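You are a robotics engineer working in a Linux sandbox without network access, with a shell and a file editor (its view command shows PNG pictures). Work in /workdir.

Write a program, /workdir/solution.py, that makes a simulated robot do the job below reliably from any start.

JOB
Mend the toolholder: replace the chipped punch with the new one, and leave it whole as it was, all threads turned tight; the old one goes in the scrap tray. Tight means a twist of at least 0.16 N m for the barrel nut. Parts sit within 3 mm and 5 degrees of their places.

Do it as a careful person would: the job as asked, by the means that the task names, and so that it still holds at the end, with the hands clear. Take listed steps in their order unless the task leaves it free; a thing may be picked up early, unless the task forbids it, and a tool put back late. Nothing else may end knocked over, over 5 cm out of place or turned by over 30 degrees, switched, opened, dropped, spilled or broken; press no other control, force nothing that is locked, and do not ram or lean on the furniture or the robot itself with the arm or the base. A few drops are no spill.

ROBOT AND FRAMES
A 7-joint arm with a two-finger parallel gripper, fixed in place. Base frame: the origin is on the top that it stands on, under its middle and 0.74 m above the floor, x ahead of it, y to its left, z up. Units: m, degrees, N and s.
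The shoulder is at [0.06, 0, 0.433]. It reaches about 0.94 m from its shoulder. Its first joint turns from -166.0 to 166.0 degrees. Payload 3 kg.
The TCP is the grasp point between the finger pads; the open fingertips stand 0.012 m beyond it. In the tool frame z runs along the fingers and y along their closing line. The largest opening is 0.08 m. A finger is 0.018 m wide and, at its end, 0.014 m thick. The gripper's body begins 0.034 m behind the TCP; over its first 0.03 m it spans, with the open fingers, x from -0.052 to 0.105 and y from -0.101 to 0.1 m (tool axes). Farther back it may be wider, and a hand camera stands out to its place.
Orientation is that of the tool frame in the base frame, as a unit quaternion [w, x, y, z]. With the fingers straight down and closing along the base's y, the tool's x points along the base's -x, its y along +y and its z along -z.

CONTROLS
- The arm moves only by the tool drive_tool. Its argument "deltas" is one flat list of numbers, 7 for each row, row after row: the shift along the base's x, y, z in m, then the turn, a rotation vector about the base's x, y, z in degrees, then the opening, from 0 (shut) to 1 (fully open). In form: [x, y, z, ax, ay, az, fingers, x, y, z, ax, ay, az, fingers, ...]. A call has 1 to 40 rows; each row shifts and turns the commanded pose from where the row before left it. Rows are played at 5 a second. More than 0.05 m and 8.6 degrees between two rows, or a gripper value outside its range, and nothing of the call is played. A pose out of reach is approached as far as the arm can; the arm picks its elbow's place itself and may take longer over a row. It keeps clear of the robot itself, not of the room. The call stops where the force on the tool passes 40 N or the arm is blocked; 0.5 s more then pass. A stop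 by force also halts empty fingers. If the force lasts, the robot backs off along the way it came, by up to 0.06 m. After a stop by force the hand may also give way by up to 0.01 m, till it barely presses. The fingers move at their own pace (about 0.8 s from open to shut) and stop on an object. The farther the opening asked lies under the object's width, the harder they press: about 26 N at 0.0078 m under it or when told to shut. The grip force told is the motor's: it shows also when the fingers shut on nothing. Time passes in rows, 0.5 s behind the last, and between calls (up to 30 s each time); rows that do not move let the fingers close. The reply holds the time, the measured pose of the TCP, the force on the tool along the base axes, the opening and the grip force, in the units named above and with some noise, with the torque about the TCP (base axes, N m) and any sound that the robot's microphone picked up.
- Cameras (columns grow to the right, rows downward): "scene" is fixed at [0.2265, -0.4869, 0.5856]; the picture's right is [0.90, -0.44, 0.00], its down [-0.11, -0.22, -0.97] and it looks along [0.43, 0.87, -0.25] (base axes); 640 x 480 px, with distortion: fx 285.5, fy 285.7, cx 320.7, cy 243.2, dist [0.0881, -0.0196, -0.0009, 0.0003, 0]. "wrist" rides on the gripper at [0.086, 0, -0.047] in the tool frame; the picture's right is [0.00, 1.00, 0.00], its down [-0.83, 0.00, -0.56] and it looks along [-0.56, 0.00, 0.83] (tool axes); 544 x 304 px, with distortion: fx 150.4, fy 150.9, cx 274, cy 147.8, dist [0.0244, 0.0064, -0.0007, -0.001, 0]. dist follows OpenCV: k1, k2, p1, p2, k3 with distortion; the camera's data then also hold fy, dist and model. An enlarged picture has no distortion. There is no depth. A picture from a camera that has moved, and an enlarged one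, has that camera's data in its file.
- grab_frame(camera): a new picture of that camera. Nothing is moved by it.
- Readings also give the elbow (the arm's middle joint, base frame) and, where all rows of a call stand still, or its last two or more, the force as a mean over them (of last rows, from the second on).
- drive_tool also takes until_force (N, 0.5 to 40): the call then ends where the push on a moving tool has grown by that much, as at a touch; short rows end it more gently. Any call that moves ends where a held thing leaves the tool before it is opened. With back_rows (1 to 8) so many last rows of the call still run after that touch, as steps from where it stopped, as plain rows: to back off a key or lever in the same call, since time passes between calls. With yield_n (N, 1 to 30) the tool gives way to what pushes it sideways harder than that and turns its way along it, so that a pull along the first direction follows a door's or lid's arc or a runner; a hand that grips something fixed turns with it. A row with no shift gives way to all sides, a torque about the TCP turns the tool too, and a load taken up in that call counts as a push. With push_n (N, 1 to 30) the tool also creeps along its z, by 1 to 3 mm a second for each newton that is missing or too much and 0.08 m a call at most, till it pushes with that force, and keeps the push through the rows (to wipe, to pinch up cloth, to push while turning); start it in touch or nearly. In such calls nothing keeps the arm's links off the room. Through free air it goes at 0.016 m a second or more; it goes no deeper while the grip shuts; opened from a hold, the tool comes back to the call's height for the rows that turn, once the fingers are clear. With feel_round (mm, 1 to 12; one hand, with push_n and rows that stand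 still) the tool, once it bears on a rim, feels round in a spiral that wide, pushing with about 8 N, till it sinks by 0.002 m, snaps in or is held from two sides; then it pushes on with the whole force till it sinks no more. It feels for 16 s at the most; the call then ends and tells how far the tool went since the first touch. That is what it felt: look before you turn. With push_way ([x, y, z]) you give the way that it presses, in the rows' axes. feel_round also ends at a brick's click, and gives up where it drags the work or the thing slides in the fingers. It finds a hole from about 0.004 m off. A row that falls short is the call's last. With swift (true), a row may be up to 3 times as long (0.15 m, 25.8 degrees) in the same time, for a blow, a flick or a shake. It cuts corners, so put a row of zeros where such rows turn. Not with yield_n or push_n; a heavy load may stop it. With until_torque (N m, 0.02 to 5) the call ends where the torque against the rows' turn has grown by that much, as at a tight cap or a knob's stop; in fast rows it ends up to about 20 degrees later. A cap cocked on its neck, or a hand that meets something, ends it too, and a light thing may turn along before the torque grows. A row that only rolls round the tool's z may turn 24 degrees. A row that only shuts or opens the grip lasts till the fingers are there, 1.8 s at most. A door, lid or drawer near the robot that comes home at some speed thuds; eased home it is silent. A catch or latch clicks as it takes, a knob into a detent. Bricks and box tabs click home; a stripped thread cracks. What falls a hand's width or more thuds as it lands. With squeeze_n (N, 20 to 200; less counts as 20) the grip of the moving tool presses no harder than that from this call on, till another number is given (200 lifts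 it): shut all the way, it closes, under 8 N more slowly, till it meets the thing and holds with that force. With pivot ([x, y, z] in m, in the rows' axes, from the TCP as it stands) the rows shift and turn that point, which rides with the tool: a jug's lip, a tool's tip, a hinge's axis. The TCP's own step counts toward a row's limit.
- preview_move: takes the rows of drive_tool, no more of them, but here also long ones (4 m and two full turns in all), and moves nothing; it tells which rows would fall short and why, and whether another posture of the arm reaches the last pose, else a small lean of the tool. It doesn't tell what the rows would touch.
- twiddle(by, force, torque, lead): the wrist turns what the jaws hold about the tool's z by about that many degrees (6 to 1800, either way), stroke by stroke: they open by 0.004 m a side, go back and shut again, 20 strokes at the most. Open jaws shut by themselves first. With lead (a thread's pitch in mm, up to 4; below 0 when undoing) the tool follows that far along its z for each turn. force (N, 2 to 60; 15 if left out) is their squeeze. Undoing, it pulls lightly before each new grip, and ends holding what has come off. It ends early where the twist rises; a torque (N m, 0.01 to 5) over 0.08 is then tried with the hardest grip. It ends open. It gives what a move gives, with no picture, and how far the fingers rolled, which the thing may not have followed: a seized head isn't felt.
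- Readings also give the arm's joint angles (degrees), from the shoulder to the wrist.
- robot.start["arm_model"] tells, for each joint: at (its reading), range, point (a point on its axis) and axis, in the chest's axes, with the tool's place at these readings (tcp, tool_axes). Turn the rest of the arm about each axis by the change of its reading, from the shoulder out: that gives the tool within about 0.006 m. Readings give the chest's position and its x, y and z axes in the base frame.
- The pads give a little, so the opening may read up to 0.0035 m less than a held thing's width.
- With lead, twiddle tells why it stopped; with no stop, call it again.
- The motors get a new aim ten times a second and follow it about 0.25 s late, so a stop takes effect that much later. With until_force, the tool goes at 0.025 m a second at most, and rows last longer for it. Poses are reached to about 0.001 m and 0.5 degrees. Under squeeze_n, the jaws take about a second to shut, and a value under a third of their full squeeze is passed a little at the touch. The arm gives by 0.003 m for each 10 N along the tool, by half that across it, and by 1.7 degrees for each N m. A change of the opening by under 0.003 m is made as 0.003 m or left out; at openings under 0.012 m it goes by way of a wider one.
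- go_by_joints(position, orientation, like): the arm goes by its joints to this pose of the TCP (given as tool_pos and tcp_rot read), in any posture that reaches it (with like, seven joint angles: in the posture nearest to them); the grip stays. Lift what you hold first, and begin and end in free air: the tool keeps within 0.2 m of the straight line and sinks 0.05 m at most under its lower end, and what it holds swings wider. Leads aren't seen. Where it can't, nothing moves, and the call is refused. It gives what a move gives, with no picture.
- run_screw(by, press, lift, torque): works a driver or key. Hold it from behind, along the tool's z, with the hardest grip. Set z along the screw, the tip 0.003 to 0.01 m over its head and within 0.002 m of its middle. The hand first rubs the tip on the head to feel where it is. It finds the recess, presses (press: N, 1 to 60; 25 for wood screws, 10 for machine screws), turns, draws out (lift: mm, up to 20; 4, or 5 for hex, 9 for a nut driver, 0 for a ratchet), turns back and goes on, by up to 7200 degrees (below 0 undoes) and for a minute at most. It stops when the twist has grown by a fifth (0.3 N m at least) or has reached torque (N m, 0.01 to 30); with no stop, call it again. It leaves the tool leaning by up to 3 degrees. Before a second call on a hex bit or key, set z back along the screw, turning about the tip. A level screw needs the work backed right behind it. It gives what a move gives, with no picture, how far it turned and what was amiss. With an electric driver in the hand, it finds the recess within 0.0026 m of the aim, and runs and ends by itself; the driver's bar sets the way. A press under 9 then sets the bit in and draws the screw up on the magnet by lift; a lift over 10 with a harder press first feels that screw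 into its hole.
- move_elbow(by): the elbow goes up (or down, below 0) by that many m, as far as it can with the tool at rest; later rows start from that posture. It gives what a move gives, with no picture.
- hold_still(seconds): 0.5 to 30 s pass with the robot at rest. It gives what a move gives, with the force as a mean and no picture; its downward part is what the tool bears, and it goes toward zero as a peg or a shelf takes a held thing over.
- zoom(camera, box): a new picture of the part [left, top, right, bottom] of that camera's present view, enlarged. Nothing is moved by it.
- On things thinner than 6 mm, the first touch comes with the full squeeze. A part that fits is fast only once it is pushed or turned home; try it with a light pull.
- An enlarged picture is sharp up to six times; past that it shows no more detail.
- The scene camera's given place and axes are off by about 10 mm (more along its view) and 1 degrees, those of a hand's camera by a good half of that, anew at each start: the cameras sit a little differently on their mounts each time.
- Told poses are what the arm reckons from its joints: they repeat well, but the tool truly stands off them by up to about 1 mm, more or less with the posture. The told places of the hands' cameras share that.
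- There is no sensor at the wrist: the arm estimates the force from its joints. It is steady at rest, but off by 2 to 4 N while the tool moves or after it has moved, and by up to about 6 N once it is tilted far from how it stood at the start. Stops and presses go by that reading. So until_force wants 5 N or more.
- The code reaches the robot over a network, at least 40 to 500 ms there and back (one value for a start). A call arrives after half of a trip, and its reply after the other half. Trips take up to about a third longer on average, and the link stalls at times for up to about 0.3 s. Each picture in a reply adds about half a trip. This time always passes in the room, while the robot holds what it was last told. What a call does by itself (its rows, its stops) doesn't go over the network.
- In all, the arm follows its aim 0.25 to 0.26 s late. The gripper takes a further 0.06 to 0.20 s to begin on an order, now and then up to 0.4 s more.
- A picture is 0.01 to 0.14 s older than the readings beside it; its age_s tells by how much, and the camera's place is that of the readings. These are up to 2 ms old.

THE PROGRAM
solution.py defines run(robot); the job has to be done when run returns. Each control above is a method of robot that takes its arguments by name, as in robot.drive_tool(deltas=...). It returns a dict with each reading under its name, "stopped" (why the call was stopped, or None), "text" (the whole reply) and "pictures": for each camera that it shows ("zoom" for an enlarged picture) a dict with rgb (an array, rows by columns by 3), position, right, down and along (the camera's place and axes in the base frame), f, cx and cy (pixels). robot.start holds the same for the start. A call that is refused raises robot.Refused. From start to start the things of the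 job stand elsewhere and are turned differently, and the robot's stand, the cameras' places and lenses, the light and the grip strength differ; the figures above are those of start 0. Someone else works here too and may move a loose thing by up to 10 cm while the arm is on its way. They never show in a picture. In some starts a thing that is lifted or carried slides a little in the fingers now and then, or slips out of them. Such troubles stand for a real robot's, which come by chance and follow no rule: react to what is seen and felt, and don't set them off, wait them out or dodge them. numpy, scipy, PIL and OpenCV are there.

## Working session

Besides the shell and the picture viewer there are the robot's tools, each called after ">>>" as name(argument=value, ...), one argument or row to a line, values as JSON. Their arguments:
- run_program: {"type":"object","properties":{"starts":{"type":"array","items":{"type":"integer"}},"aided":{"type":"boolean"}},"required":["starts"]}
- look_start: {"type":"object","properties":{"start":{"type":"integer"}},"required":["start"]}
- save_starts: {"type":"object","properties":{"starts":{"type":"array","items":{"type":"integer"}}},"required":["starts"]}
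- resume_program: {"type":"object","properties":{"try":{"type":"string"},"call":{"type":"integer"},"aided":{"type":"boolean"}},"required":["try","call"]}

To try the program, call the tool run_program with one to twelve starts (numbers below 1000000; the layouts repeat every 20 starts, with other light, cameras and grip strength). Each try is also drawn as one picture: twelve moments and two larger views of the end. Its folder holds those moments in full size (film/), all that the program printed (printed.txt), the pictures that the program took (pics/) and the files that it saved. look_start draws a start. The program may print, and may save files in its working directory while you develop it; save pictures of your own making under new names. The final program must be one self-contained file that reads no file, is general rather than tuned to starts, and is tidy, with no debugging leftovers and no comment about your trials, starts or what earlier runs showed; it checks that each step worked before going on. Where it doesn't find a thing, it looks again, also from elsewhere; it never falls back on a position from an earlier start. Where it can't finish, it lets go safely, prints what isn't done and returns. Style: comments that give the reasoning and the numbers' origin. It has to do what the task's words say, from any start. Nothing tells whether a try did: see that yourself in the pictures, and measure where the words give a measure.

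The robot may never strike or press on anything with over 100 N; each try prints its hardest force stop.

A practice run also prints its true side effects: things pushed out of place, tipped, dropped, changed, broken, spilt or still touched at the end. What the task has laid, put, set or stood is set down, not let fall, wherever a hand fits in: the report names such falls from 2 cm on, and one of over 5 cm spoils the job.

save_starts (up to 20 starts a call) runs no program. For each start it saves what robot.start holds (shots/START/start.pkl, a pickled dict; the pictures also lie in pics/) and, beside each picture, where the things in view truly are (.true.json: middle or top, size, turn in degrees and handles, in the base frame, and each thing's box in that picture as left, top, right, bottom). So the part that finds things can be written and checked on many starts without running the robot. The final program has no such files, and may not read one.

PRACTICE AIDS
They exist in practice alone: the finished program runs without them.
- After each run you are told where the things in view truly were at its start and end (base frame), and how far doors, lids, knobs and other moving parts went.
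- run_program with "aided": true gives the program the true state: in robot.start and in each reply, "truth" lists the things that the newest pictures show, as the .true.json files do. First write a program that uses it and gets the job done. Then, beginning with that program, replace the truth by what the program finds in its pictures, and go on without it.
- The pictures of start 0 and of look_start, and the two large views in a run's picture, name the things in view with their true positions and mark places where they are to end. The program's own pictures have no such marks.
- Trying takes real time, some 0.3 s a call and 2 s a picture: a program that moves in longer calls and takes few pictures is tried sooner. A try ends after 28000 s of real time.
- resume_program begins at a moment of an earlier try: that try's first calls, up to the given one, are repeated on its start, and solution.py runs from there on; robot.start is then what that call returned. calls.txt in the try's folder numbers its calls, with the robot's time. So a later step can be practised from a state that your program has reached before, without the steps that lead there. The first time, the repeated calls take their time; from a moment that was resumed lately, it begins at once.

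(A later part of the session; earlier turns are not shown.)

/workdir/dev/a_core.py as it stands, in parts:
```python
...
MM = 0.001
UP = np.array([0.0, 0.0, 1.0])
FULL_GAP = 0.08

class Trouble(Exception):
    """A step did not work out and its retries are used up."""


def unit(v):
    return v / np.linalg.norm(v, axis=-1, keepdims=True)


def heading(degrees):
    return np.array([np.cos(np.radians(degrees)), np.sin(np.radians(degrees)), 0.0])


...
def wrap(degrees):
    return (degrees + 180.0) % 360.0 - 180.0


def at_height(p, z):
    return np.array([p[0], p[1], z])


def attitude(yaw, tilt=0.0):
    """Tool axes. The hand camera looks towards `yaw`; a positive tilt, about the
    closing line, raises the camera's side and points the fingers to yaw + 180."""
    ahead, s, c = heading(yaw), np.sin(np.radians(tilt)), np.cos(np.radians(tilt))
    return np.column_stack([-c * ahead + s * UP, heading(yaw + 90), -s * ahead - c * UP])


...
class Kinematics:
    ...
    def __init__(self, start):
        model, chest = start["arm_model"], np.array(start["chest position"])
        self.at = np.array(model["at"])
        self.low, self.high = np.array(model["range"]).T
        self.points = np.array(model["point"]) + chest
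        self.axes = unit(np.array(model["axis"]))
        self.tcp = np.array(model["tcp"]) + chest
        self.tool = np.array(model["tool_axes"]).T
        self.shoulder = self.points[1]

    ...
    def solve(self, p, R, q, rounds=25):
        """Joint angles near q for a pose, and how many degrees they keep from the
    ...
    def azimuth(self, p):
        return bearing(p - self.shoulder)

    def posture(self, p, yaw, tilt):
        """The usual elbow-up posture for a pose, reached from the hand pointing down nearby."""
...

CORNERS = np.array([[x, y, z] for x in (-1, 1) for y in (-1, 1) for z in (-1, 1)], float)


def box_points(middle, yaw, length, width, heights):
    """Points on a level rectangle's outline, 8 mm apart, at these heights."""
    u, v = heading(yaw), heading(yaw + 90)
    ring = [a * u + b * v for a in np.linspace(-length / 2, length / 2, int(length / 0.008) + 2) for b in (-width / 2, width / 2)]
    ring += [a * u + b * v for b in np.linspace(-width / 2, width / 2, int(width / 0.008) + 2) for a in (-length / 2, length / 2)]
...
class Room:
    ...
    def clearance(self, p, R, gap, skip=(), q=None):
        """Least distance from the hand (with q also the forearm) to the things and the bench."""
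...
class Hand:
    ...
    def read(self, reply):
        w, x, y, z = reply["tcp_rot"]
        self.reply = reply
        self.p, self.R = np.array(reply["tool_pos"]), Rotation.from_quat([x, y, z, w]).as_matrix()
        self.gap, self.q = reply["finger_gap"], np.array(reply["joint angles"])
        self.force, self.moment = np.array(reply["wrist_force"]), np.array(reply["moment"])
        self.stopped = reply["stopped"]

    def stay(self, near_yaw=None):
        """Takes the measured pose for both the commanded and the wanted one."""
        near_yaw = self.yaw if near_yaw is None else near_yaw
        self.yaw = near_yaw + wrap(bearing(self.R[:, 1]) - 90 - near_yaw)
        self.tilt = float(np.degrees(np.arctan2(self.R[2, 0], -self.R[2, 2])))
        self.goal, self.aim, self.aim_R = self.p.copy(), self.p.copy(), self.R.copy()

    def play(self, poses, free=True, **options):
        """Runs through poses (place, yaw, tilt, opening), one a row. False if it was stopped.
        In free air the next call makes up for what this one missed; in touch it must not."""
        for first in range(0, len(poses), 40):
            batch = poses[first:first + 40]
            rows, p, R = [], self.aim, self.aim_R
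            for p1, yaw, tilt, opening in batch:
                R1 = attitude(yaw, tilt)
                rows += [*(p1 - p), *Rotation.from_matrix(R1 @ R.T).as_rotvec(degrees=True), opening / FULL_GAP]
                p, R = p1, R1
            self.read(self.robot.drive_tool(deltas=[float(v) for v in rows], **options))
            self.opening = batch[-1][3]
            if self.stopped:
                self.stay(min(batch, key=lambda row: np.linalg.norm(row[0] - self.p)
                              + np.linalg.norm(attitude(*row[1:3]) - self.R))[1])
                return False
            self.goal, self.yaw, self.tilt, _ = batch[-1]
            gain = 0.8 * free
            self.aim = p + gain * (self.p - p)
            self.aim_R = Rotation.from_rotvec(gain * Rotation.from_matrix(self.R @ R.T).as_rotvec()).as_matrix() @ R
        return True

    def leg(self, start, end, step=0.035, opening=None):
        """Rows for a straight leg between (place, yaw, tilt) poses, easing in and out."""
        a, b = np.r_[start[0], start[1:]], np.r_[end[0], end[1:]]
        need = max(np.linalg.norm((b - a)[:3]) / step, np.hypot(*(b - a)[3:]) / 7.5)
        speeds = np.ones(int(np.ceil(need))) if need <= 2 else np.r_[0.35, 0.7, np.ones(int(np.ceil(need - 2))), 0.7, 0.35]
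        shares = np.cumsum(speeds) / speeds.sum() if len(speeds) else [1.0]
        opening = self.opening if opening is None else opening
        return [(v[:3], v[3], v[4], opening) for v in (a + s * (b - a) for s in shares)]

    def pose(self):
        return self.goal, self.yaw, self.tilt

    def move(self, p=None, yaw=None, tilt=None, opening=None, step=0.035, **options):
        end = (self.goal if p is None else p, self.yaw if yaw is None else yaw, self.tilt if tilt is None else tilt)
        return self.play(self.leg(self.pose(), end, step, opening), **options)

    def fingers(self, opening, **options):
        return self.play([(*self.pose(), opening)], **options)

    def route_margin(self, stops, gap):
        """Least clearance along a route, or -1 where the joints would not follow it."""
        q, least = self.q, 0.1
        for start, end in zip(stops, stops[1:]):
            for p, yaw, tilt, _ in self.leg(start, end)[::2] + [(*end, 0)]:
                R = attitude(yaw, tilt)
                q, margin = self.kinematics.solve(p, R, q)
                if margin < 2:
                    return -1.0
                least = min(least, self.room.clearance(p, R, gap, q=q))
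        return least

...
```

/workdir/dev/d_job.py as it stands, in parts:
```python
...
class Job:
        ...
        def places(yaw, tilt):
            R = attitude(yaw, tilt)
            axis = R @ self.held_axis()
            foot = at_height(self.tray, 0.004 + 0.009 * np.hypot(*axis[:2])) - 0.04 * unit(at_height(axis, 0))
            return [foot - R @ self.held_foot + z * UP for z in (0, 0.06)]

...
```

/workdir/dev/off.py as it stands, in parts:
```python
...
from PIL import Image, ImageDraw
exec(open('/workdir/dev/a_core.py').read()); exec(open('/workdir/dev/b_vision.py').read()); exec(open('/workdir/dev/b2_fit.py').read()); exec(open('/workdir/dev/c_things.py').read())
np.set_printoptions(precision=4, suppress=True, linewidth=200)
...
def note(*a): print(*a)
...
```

View /tmp/a.png

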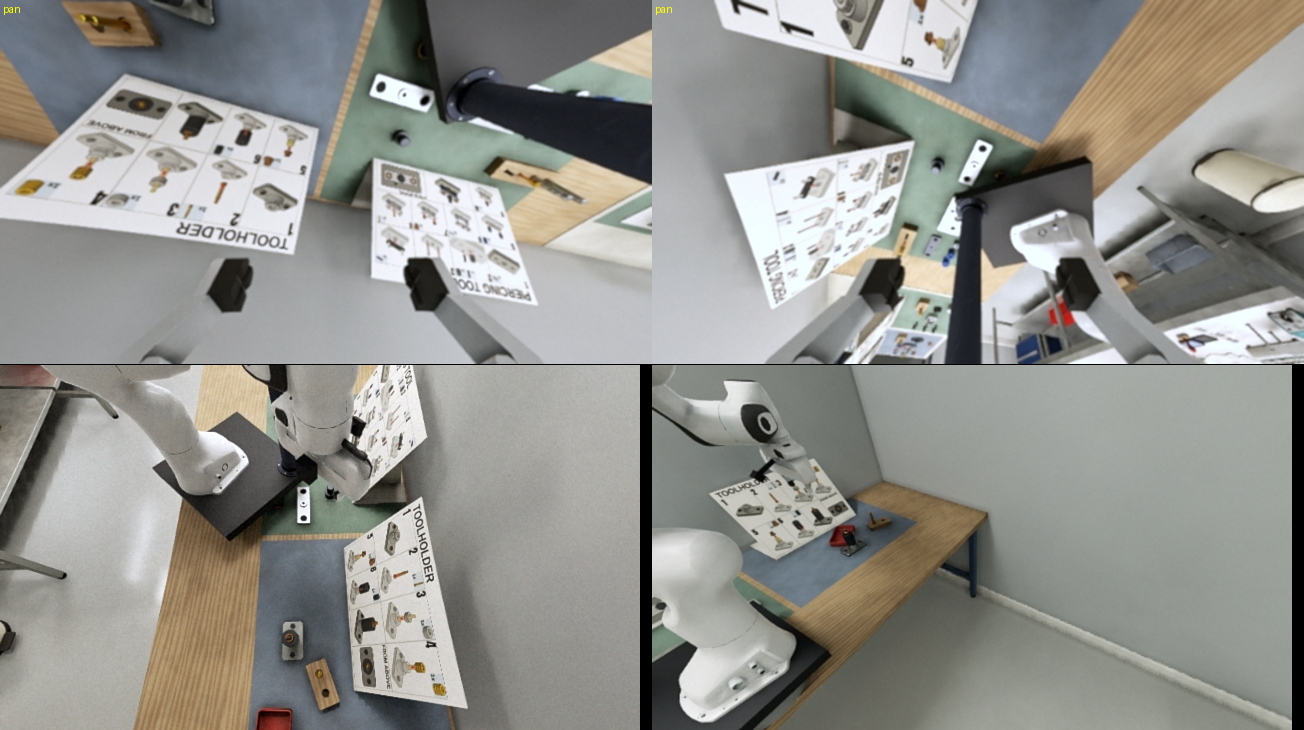

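```bash
cd /workdir && cp -r dev dev_v1 && python3 - <<'E'
s=open('dev/a_core.py').read()
def sub(a,b):
    global s
    assert s.count(a)==1,a; s=s.replace(a,b)
sub('''class Trouble(Exception):
    """A step did not work out and its retries are used up."""
''','''class Trouble(Exception):
    """A step did not work out."""


class Slipped(Trouble):
    """The held part has left the fingers."""
''')
sub('''        self.low, self.high = np.array(model["range"]).T
''','''        self.low, self.high = np.array(model["range"]).T
        # Only easy postures are planned: the elbow not far to a side, the wrist not flipped.
        self.low[2], self.high[2], self.low[5] = -50.0, 50.0, 5.0
''')
sub('''CORNERS = np.array([[x, y, z] for x in (-1, 1) for y in (-1, 1) for z in (-1, 1)], float)
''','''CORNERS = np.array([[x, y, z] for x in (-1, 1) for y in (-1, 1) for z in (-1, 1)], float)


def fingertip_depth(tilt):
    """How far below the TCP the pads' lowest corner is."""
    return 0.009 * abs(np.sin(np.radians(tilt))) + 0.012 * np.cos(np.radians(tilt))
''')
i=s.index('    def play(self'); j=s.index('    def leg(self')
s=s[:i]+'''    def rows(self, poses):
        rows, p, R = [], self.aim, self.aim_R
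        for p1, yaw, tilt, opening in poses:
            R1 = attitude(yaw, tilt)
            rows += [*(p1 - p), *Rotation.from_matrix(R1 @ R.T).as_rotvec(degrees=True), opening / FULL_GAP]
            p, R = p1, R1
        return [float(v) for v in rows]

    def play(self, poses, free=True, **options):
        """Runs through poses (place, yaw, tilt, opening), one a row. False if it was stopped.
        In free air the next call makes up for what this one missed; in touch it must not."""
        for first in range(0, len(poses), 40):
            batch = poses[first:first + 40]
            self.read(self.robot.drive_tool(deltas=self.rows(batch), **options))
            p, yaw, tilt, self.opening = batch[-1]
            if self.stopped:
                self.stay(min(batch, key=lambda row: np.linalg.norm(row[0] - self.p)
                              + np.linalg.norm(attitude(*row[1:3]) - self.R))[1])
                if "left the tool" in self.stopped:
                    raise Slipped("a part slipped out of the fingers")
                return False
            self.goal, self.yaw, self.tilt, R, gain = p, yaw, tilt, attitude(yaw, tilt), 0.8 * free
            self.aim = p + gain * (self.p - p)
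            self.aim_R = Rotation.from_rotvec(gain * Rotation.from_matrix(self.R @ R.T).as_rotvec()).as_matrix() @ R
        return True

'''+s[j:]
sub('''        self.stopped = reply["stopped"]
''','''        self.stopped = reply["stopped"] or ("out of reach" if "out of reach" in reply["text"] else None)
''')
i=s.index('    def route_margin(')
s=s[:i]+'''    def route_clearance(self, stops, gap):
        q, least = self.q, 0.1
        for start, end in zip(stops, stops[1:]):
            for p, yaw, tilt, _ in self.leg(start, end)[::2] + [(*end, 0)]:
                R = attitude(yaw, tilt)
                q = self.kinematics.solve(p, R, q, 10)[0]
                least = min(least, self.room.clearance(p, R, gap, q=q))
        return least

    def routes(self, start, end, gap):
        """Ways between two poses that keep clear of things, the plain and roomy ones first:
        turning on the way, or at some place, or with the hand pointing down meanwhile."""
        middle = (start[0] + end[0]) / 2
        inward = -0.1 * heading(self.kinematics.azimuth(middle)) + 0.05 * UP
        ways, narrow = [[]], []
        for via in (middle, start[0], end[0], middle + inward, at_height(middle + inward, 0.34)):
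            ways.append([(via, *start[1:]), (via, *end[1:])])
            ways.append([(via, start[1], 0.0), (via, end[1], 0.0)])
        for way in ways:
            stops = [start, *way, end]
            room = self.route_clearance(stops, gap)
            if room > 0.02:
                yield stops
            elif room > 0.003:
                narrow.append((room, stops))
        yield from (stops for _, stops in sorted(narrow, key=lambda way: -way[0]))

    def travel(self, p, yaw, tilt, height, opening=None):
        """Straight up to the height, across, and straight down to the pose, by a way that the
        arm's own preview finds in reach."""
        height = max(height, p[2])
        for again in (False, True):
            if again:
                self.unwind()
            start, end = (at_height(self.goal, max(height, self.goal[2])), self.yaw, self.tilt), (at_height(p, height), yaw, tilt)
            for route in self.routes(start, end, self.gap if opening is None else opening):
                stops, poses = [self.pose(), *route, (p, yaw, tilt)], []
                for k, (a, b) in enumerate(zip(stops, stops[1:])):
                    if np.linalg.norm(a[0] - b[0]) > 1e-5 or a[1:] != b[1:]:
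                        poses += self.leg(a, b, opening=opening if k else None)
                # A last row at rest lets the arm settle for the picture that follows.
                poses.append((p, yaw, tilt, self.opening if opening is None else opening))
                sample = poses[::-(len(poses) // 40 + 1)][::-1]
                if "fall short" not in self.robot.preview_move(deltas=self.rows(sample))["text"]:
                    if self.play(poses):
                        return
                    raise Trouble("the arm was stopped on its way (%s)" % self.stopped)
                note("preview refuses", len(route), self.q, p, yaw, tilt)
        raise Trouble("no free way for the hand")

    def unwind(self):
        """Goes by the joints to an easy posture, high above everything on the bench."""
        note("UNWIND", self.q)
        self.move(at_height(self.goal, max(self.goal[2], 0.36)))
        az = self.kinematics.azimuth(self.p)
        p = at_height(self.kinematics.shoulder + 0.5 * heading(az), 0.38)
        x, y, z, w = Rotation.from_matrix(attitude(az + 45)).as_quat().tolist()
        like = self.kinematics.posture(p, az + 45, 0)[0]
        self.read(self.robot.go_by_joints(position=p.tolist(), orientation=[w, x, y, z], like=like.tolist()))
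        self.stay(az + 45)

    def best_attitude(self, places, tilts, gap, skip=(), yaws=range(0, 360, 10)):
        """Yaw and tilt for the TCP's places, a function of both: the first of the tilts that
        leaves 12 mm of room within easy reach, else the roomiest. Returns (room, yaw, tilt)."""
        best = (-np.inf, None)
        for rank, tilt in enumerate(tilts):
            options = []
            for turn in yaws:
                spots = places(turn, tilt)
                room = min([self.room.clearance(p, attitude(turn, tilt), gap, skip) for p in spots], default=0.0)
                if room > 0.002:
                    # The last joint's range is centred 45 degrees from the arm's azimuth.
                    middle = self.kinematics.azimuth(spots[0]) + 45
                    for yaw in (middle + wrap(turn - middle) - more for more in (0, 360)):
                        if yaw > middle - 200:
                            options.append((min(room, 0.025) - 1e-5 * abs(yaw - self.yaw), room, float(yaw), spots))
            for worth, room, yaw, spots in sorted(options, key=lambda option: -option[0]):
                if worth - 0.0005 * rank <= best[0]:
                    break
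                postures = [self.kinematics.posture(p, yaw, tilt) for p in spots]
                margin = min(margin for _, margin in postures)
                room = min(self.room.clearance(p, attitude(yaw, tilt), gap, skip, q) for p, (q, _) in zip(spots, postures))
                # Each degree less than 20 from a joint's limit weighs like a millimetre less room.
                worth = min(worth, room) - MM * max(20 - margin, 0) - 0.0005 * rank
                if margin > 3 and room > 0.002 and worth > best[0]:
                    best = (worth, (room, yaw, tilt))
            if best[0] + 0.0005 * rank > 0.012:
                break
        return best[1]
'''
open('dev/a_core.py','w').write(s)
E
```

```text
(no output)
```

```bash
cd /workdir && ls && cat build.sh && wc -l dev/*.py && cat dev/a_core.py
```

```text
build.sh
dev
dev_v1
mont.py
pics
runs
shots
solution.py
start0
cd /workdir; cat dev/a_core.py dev/b_vision.py dev/b2_fit.py dev/c_things.py dev/d_job.py dev/rec.py > solution.py; python3 -m pyflakes solution.py 2>/dev/null | head; python3 -c "import ast;ast.parse(open('solution.py').read())"
  330 dev/a_core.py
  146 dev/b2_fit.py
  187 dev/b_vision.py
  155 dev/c_things.py
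  469 dev/d_job.py
   16 dev/e1.py
   13 dev/e10.py
   21 dev/e2.py
   32 dev/e3.py
   65 dev/e4.py
   21 dev/e5.py
   71 dev/e6.py
   20 dev/e7.py
   14 dev/e8.py
   21 dev/e9.py
   29 dev/kin.py
   47 dev/lib0.py
   39 dev/off.py
   23 dev/offjob.py
   41 dev/rec.py
 1760 total
import numpy as np
import cv2
from scipy import ndimage, optimize
from scipy.spatial.transform import Rotation

MM = 0.001
UP = np.array([0.0, 0.0, 1.0])
FULL_GAP = 0.08


class Trouble(Exception):
    """A step did not work out."""


class Slipped(Trouble):
    """The held part has left the fingers."""


def unit(v):
    return v / np.linalg.norm(v, axis=-1, keepdims=True)


def heading(degrees):
    return np.array([np.cos(np.radians(degrees)), np.sin(np.radians(degrees)), 0.0])


def bearing(v):
    return float(np.degrees(np.arctan2(v[1], v[0])))


def wrap(degrees):
    return (degrees + 180.0) % 360.0 - 180.0


def at_height(p, z):
    return np.array([p[0], p[1], z])


def attitude(yaw, tilt=0.0):
    """Tool axes. The hand camera looks towards `yaw`; a positive tilt, about the
    closing line, raises the camera's side and points the fingers to yaw + 180."""
    ahead, s, c = heading(yaw), np.sin(np.radians(tilt)), np.cos(np.radians(tilt))
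    return np.column_stack([-c * ahead + s * UP, heading(yaw + 90), -s * ahead - c * UP])


# ---------------------------------------------------------------- kinematics and room

class Kinematics:
    """The arm as robot.start["arm_model"] describes it."""

    def __init__(self, start):
        model, chest = start["arm_model"], np.array(start["chest position"])
        self.at = np.array(model["at"])
        self.low, self.high = np.array(model["range"]).T
        # Only easy postures are planned: the elbow not far to a side, the wrist not flipped.
        self.low[2], self.high[2], self.low[5] = -50.0, 50.0, 5.0
        self.points = np.array(model["point"]) + chest
        self.axes = unit(np.array(model["axis"]))
        self.tcp = np.array(model["tcp"]) + chest
        self.tool = np.array(model["tool_axes"]).T
        self.shoulder = self.points[1]

    def forward(self, q):
        turns = Rotation.from_rotvec(self.axes * np.radians(q - self.at)[:, None]).as_matrix()
        R, t, points, axes = np.eye(3), np.zeros(3), [], []
        for turn, point, axis in zip(turns, self.points, self.axes):
            points.append(R @ point + t)
            axes.append(R @ axis)
            t, R = t + R @ (point - turn @ point), R @ turn
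        return R @ self.tcp + t, R @ self.tool, np.array(points), np.array(axes)

    def solve(self, p, R, q, rounds=25):
        """Joint angles near q for a pose, and how many degrees they keep from the
        limits (negative if the pose is out of reach)."""
        middle, half = (self.high + self.low) / 2, (self.high - self.low) / 2
        for k in range(rounds):
            p1, R1, points, axes = self.forward(q)
            miss = np.r_[p - p1, 0.3 * Rotation.from_matrix(R @ R1.T).as_rotvec()]
            if k and np.linalg.norm(miss) < 0.5 * MM:
                return q, float(np.min(half - np.abs(q - middle)))
            J = np.r_[np.cross(axes, p1 - points).T, 0.3 * axes.T]
            inverse = J.T @ np.linalg.inv(J @ J.T + 1e-4 * np.eye(6))
            away = -((q - middle) / half) ** 7 * (k < rounds - 6)
            step = inverse @ miss + (np.eye(7) - inverse @ J) @ away
            q = np.clip(q + np.degrees(step * min(1.0, 0.4 / np.abs(step).max())), self.low, self.high)
        return q, -1.0

    def azimuth(self, p):
        return bearing(p - self.shoulder)

    def posture(self, p, yaw, tilt):
        """The usual elbow-up posture for a pose, reached from the hand pointing down nearby."""
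        az = self.azimuth(p)
        q = np.array([az, 40.0, 0.0, 110.0, 0.0, 35.0, 0.0])
        near = at_height(self.shoulder + 0.6 * heading(az), p[2])
        for turned, tilted, out in ((0.5, 0, 0), (1, 0, 0), (1, 0.5, 0), (1, 1, 0.5), (1, 1, 1)):
            q, margin = self.solve(near + out * (p - near), attitude(az + turned * (yaw - az), tilted * tilt), q)
        return q, margin


def hand_boxes(gap):
    """The hand as boxes (middle, half size) in tool axes: the stated measures, with the
    body split into palm, side box and camera as the scene camera shows them."""
    g = gap / 2
    spans = [(-0.009, 0.009, g, g + 0.014, -0.006, 0.012), (-0.009, 0.009, -g - 0.014, -g, -0.006, 0.012),
             (-0.011, 0.011, g + 0.008, g + 0.027, -0.034, -0.006), (-0.011, 0.011, -g - 0.027, -g - 0.008, -0.034, -0.006),
             (-0.020, 0.020, -0.102, 0.102, -0.055, -0.034), (-0.030, 0.030, -0.104, 0.104, -0.145, -0.055),
             (-0.056, -0.028, -0.025, 0.025, -0.090, -0.046), (0.070, 0.096, -0.016, 0.016, -0.072, -0.034),
             (0.090, 0.106, -0.016, 0.016, -0.072, -0.044), (0.025, 0.080, -0.008, 0.008, -0.105, -0.060),
             (-0.048, 0.048, -0.048, 0.048, -0.310, -0.105)]
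    spans = np.array(spans).reshape(-1, 3, 2)
    return spans.mean(2), (spans[:, :, 1] - spans[:, :, 0]) / 2


CORNERS = np.array([[x, y, z] for x in (-1, 1) for y in (-1, 1) for z in (-1, 1)], float)


def fingertip_depth(tilt):
    """How far below the TCP the pads' lowest corner is."""
    return 0.009 * abs(np.sin(np.radians(tilt))) + 0.012 * np.cos(np.radians(tilt))


def box_points(middle, yaw, length, width, heights):
    """Points on a level rectangle's outline, 8 mm apart, at these heights."""
    u, v = heading(yaw), heading(yaw + 90)
    ring = [a * u + b * v for a in np.linspace(-length / 2, length / 2, int(length / 0.008) + 2) for b in (-width / 2, width / 2)]
    ring += [a * u + b * v for b in np.linspace(-width / 2, width / 2, int(width / 0.008) + 2) for a in (-length / 2, length / 2)]
    return np.array([at_height(middle + r, z) for r in ring for z in heights])


def rod_points(foot, axis, radius, length):
    side = unit(np.cross(axis, [0.6, 0.8, 0.01]))
    other = np.cross(axis, side)
    return np.array([foot + h * axis + radius * (np.cos(a) * side + np.sin(a) * other)
                     for h in np.linspace(0, length, int(length / 0.01) + 2) for a in np.arange(12) * np.pi / 6])


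class Room:
    """What stands on the bench, each thing as points on its surface."""

    def __init__(self, kinematics):
        self.kinematics = kinematics
        self.things = {}

    def points(self, skip=()):
        return np.vstack([np.full((1, 3), 9.0)] + [v for k, v in self.things.items() if k not in skip])

    def clearance(self, p, R, gap, skip=(), q=None):
        """Least distance from the hand (with q also the forearm) to the things and the bench."""
        middles, halves = hand_boxes(gap)
        points = self.points(skip)
        local = (points[np.linalg.norm(points - p, axis=1) < 0.4] - p) @ R
        least = 0.1
        if len(local):
            outside = np.abs(local[:, None] - middles) - halves
            least = min(least, np.min(np.linalg.norm(np.maximum(outside, 0), axis=2) + np.minimum(outside.max(2), 0)))
        # The bench's height is known better than the things' places: 8 mm less will do.
        least = min(least, np.min(((middles[:, None] + halves[:, None] * CORNERS) @ R[2])[2:]) + p[2] + 0.008)
        if q is not None:
            joints = self.kinematics.forward(q)[2]
            for share in np.linspace(0, 1, 5):
                link = joints[3] + share * (joints[4] - joints[3])
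                least = min(least, np.linalg.norm(points - link, axis=1).min() - 0.08, link[2] - 0.08)
        return float(least)


# ---------------------------------------------------------------- moving

class Hand:
    """Moves the tool. Rows add to the commanded pose, which is not told, so it is reckoned
    here (aim) beside the pose that is wanted (goal, yaw, tilt)."""

    def __init__(self, robot):
        self.robot = robot
        self.kinematics = Kinematics(robot.start)
        self.room = Room(self.kinematics)
        self.read(robot.start)
        self.opening = min(self.gap, FULL_GAP)
        self.yaw = self.kinematics.azimuth(self.p) - self.q[6]
        self.stay()

    def read(self, reply):
        w, x, y, z = reply["tcp_rot"]
        self.reply = reply
        self.p, self.R = np.array(reply["tool_pos"]), Rotation.from_quat([x, y, z, w]).as_matrix()
        self.gap, self.q = reply["finger_gap"], np.array(reply["joint angles"])
        self.force, self.moment = np.array(reply["wrist_force"]), np.array(reply["moment"])
        self.stopped = reply["stopped"] or ("out of reach" if "out of reach" in reply["text"] else None)

    def stay(self, near_yaw=None):
        """Takes the measured pose for both the commanded and the wanted one."""
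        near_yaw = self.yaw if near_yaw is None else near_yaw
        self.yaw = near_yaw + wrap(bearing(self.R[:, 1]) - 90 - near_yaw)
        self.tilt = float(np.degrees(np.arctan2(self.R[2, 0], -self.R[2, 2])))
        self.goal, self.aim, self.aim_R = self.p.copy(), self.p.copy(), self.R.copy()

    def rows(self, poses):
        rows, p, R = [], self.aim, self.aim_R
        for p1, yaw, tilt, opening in poses:
            R1 = attitude(yaw, tilt)
            rows += [*(p1 - p), *Rotation.from_matrix(R1 @ R.T).as_rotvec(degrees=True), opening / FULL_GAP]
            p, R = p1, R1
        return [float(v) for v in rows]

    def play(self, poses, free=True, **options):
        """Runs through poses (place, yaw, tilt, opening), one a row. False if it was stopped.
        In free air the next call makes up for what this one missed; in touch it must not."""
        for first in range(0, len(poses), 40):
            batch = poses[first:first + 40]
            self.read(self.robot.drive_tool(deltas=self.rows(batch), **options))
            p, yaw, tilt, self.opening = batch[-1]
            if self.stopped:
                self.stay(min(batch, key=lambda row: np.linalg.norm(row[0] - self.p)
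                              + np.linalg.norm(attitude(*row[1:3]) - self.R))[1])
                if "left the tool" in self.stopped:
                    raise Slipped("a part slipped out of the fingers")
                return False
            self.goal, self.yaw, self.tilt, R, gain = p, yaw, tilt, attitude(yaw, tilt), 0.8 * free
            self.aim = p + gain * (self.p - p)
            self.aim_R = Rotation.from_rotvec(gain * Rotation.from_matrix(self.R @ R.T).as_rotvec()).as_matrix() @ R
        return True

    def leg(self, start, end, step=0.035, opening=None):
        """Rows for a straight leg between (place, yaw, tilt) poses, easing in and out."""
        a, b = np.r_[start[0], start[1:]], np.r_[end[0], end[1:]]
        need = max(np.linalg.norm((b - a)[:3]) / step, np.hypot(*(b - a)[3:]) / 7.5)
        speeds = np.ones(int(np.ceil(need))) if need <= 2 else np.r_[0.35, 0.7, np.ones(int(np.ceil(need - 2))), 0.7, 0.35]
        shares = np.cumsum(speeds) / speeds.sum() if len(speeds) else [1.0]
        opening = self.opening if opening is None else opening
        return [(v[:3], v[3], v[4], opening) for v in (a + s * (b - a) for s in shares)]

    def pose(self):
        return self.goal, self.yaw, self.tilt

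    def move(self, p=None, yaw=None, tilt=None, opening=None, step=0.035, **options):
        end = (self.goal if p is None else p, self.yaw if yaw is None else yaw, self.tilt if tilt is None else tilt)
        return self.play(self.leg(self.pose(), end, step, opening), **options)

    def fingers(self, opening, **options):
        return self.play([(*self.pose(), opening)], **options)

    def route_clearance(self, stops, gap):
        q, least = self.q, 0.1
        for start, end in zip(stops, stops[1:]):
            for p, yaw, tilt, _ in self.leg(start, end)[::2] + [(*end, 0)]:
                R = attitude(yaw, tilt)
                q = self.kinematics.solve(p, R, q, 10)[0]
                least = min(least, self.room.clearance(p, R, gap, q=q))
        return least

    def routes(self, start, end, gap):
        """Ways between two poses that keep clear of things, the plain and roomy ones first:
        turning on the way, or at some place, or with the hand pointing down meanwhile."""
        middle = (start[0] + end[0]) / 2
        inward = -0.1 * heading(self.kinematics.azimuth(middle)) + 0.05 * UP
        ways, narrow = [[]], []
        for via in (middle, start[0], end[0], middle + inward, at_height(middle + inward, 0.34)):
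            ways.append([(via, *start[1:]), (via, *end[1:])])
            ways.append([(via, start[1], 0.0), (via, end[1], 0.0)])
        for way in ways:
            stops = [start, *way, end]
            room = self.route_clearance(stops, gap)
            if room > 0.02:
                yield stops
            elif room > 0.003:
                narrow.append((room, stops))
        yield from (stops for _, stops in sorted(narrow, key=lambda way: -way[0]))

    def travel(self, p, yaw, tilt, height, opening=None):
        """Straight up to the height, across, and straight down to the pose, by a way that the
        arm's own preview finds in reach."""
        height = max(height, p[2])
        for again in (False, True):
            if again:
                self.unwind()
            start, end = (at_height(self.goal, max(height, self.goal[2])), self.yaw, self.tilt), (at_height(p, height), yaw, tilt)
            for route in self.routes(start, end, self.gap if opening is None else opening):
                stops, poses = [self.pose(), *route, (p, yaw, tilt)], []
                for k, (a, b) in enumerate(zip(stops, stops[1:])):
                    if np.linalg.norm(a[0] - b[0]) > 1e-5 or a[1:] != b[1:]:
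                        poses += self.leg(a, b, opening=opening if k else None)
                # A last row at rest lets the arm settle for the picture that follows.
                poses.append((p, yaw, tilt, self.opening if opening is None else opening))
                sample = poses[::-(len(poses) // 40 + 1)][::-1]
                if "fall short" not in self.robot.preview_move(deltas=self.rows(sample))["text"]:
                    if self.play(poses):
                        return
                    raise Trouble("the arm was stopped on its way (%s)" % self.stopped)
                note("preview refuses", len(route), self.q, p, yaw, tilt)
        raise Trouble("no free way for the hand")

    def unwind(self):
        """Goes by the joints to an easy posture, high above everything on the bench."""
        note("UNWIND", self.q)
        self.move(at_height(self.goal, max(self.goal[2], 0.36)))
        az = self.kinematics.azimuth(self.p)
        p = at_height(self.kinematics.shoulder + 0.5 * heading(az), 0.38)
        x, y, z, w = Rotation.from_matrix(attitude(az + 45)).as_quat().tolist()
        like = self.kinematics.posture(p, az + 45, 0)[0]
        self.read(self.robot.go_by_joints(position=p.tolist(), orientation=[w, x, y, z], like=like.tolist()))
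        self.stay(az + 45)

    def best_attitude(self, places, tilts, gap, skip=(), yaws=range(0, 360, 10)):
        """Yaw and tilt for the TCP's places, a function of both: the first of the tilts that
        leaves 12 mm of room within easy reach, else the roomiest. Returns (room, yaw, tilt)."""
        best = (-np.inf, None)
        for rank, tilt in enumerate(tilts):
            options = []
            for turn in yaws:
                spots = places(turn, tilt)
                room = min([self.room.clearance(p, attitude(turn, tilt), gap, skip) for p in spots], default=0.0)
                if room > 0.002:
                    # The last joint's range is centred 45 degrees from the arm's azimuth.
                    middle = self.kinematics.azimuth(spots[0]) + 45
                    for yaw in (middle + wrap(turn - middle) - more for more in (0, 360)):
                        if yaw > middle - 200:
                            options.append((min(room, 0.025) - 1e-5 * abs(yaw - self.yaw), room, float(yaw), spots))
            for worth, room, yaw, spots in sorted(options, key=lambda option: -option[0]):
                if worth - 0.0005 * rank <= best[0]:
                    break
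                postures = [self.kinematics.posture(p, yaw, tilt) for p in spots]
                margin = min(margin for _, margin in postures)
                room = min(self.room.clearance(p, attitude(yaw, tilt), gap, skip, q) for p, (q, _) in zip(spots, postures))
                # Each degree less than 20 from a joint's limit weighs like a millimetre less room.
                worth = min(worth, room) - MM * max(20 - margin, 0) - 0.0005 * rank
                if margin > 3 and room > 0.002 and worth > best[0]:
                    best = (worth, (room, yaw, tilt))
            if best[0] + 0.0005 * rank > 0.012:
                break
        return best[1]
```

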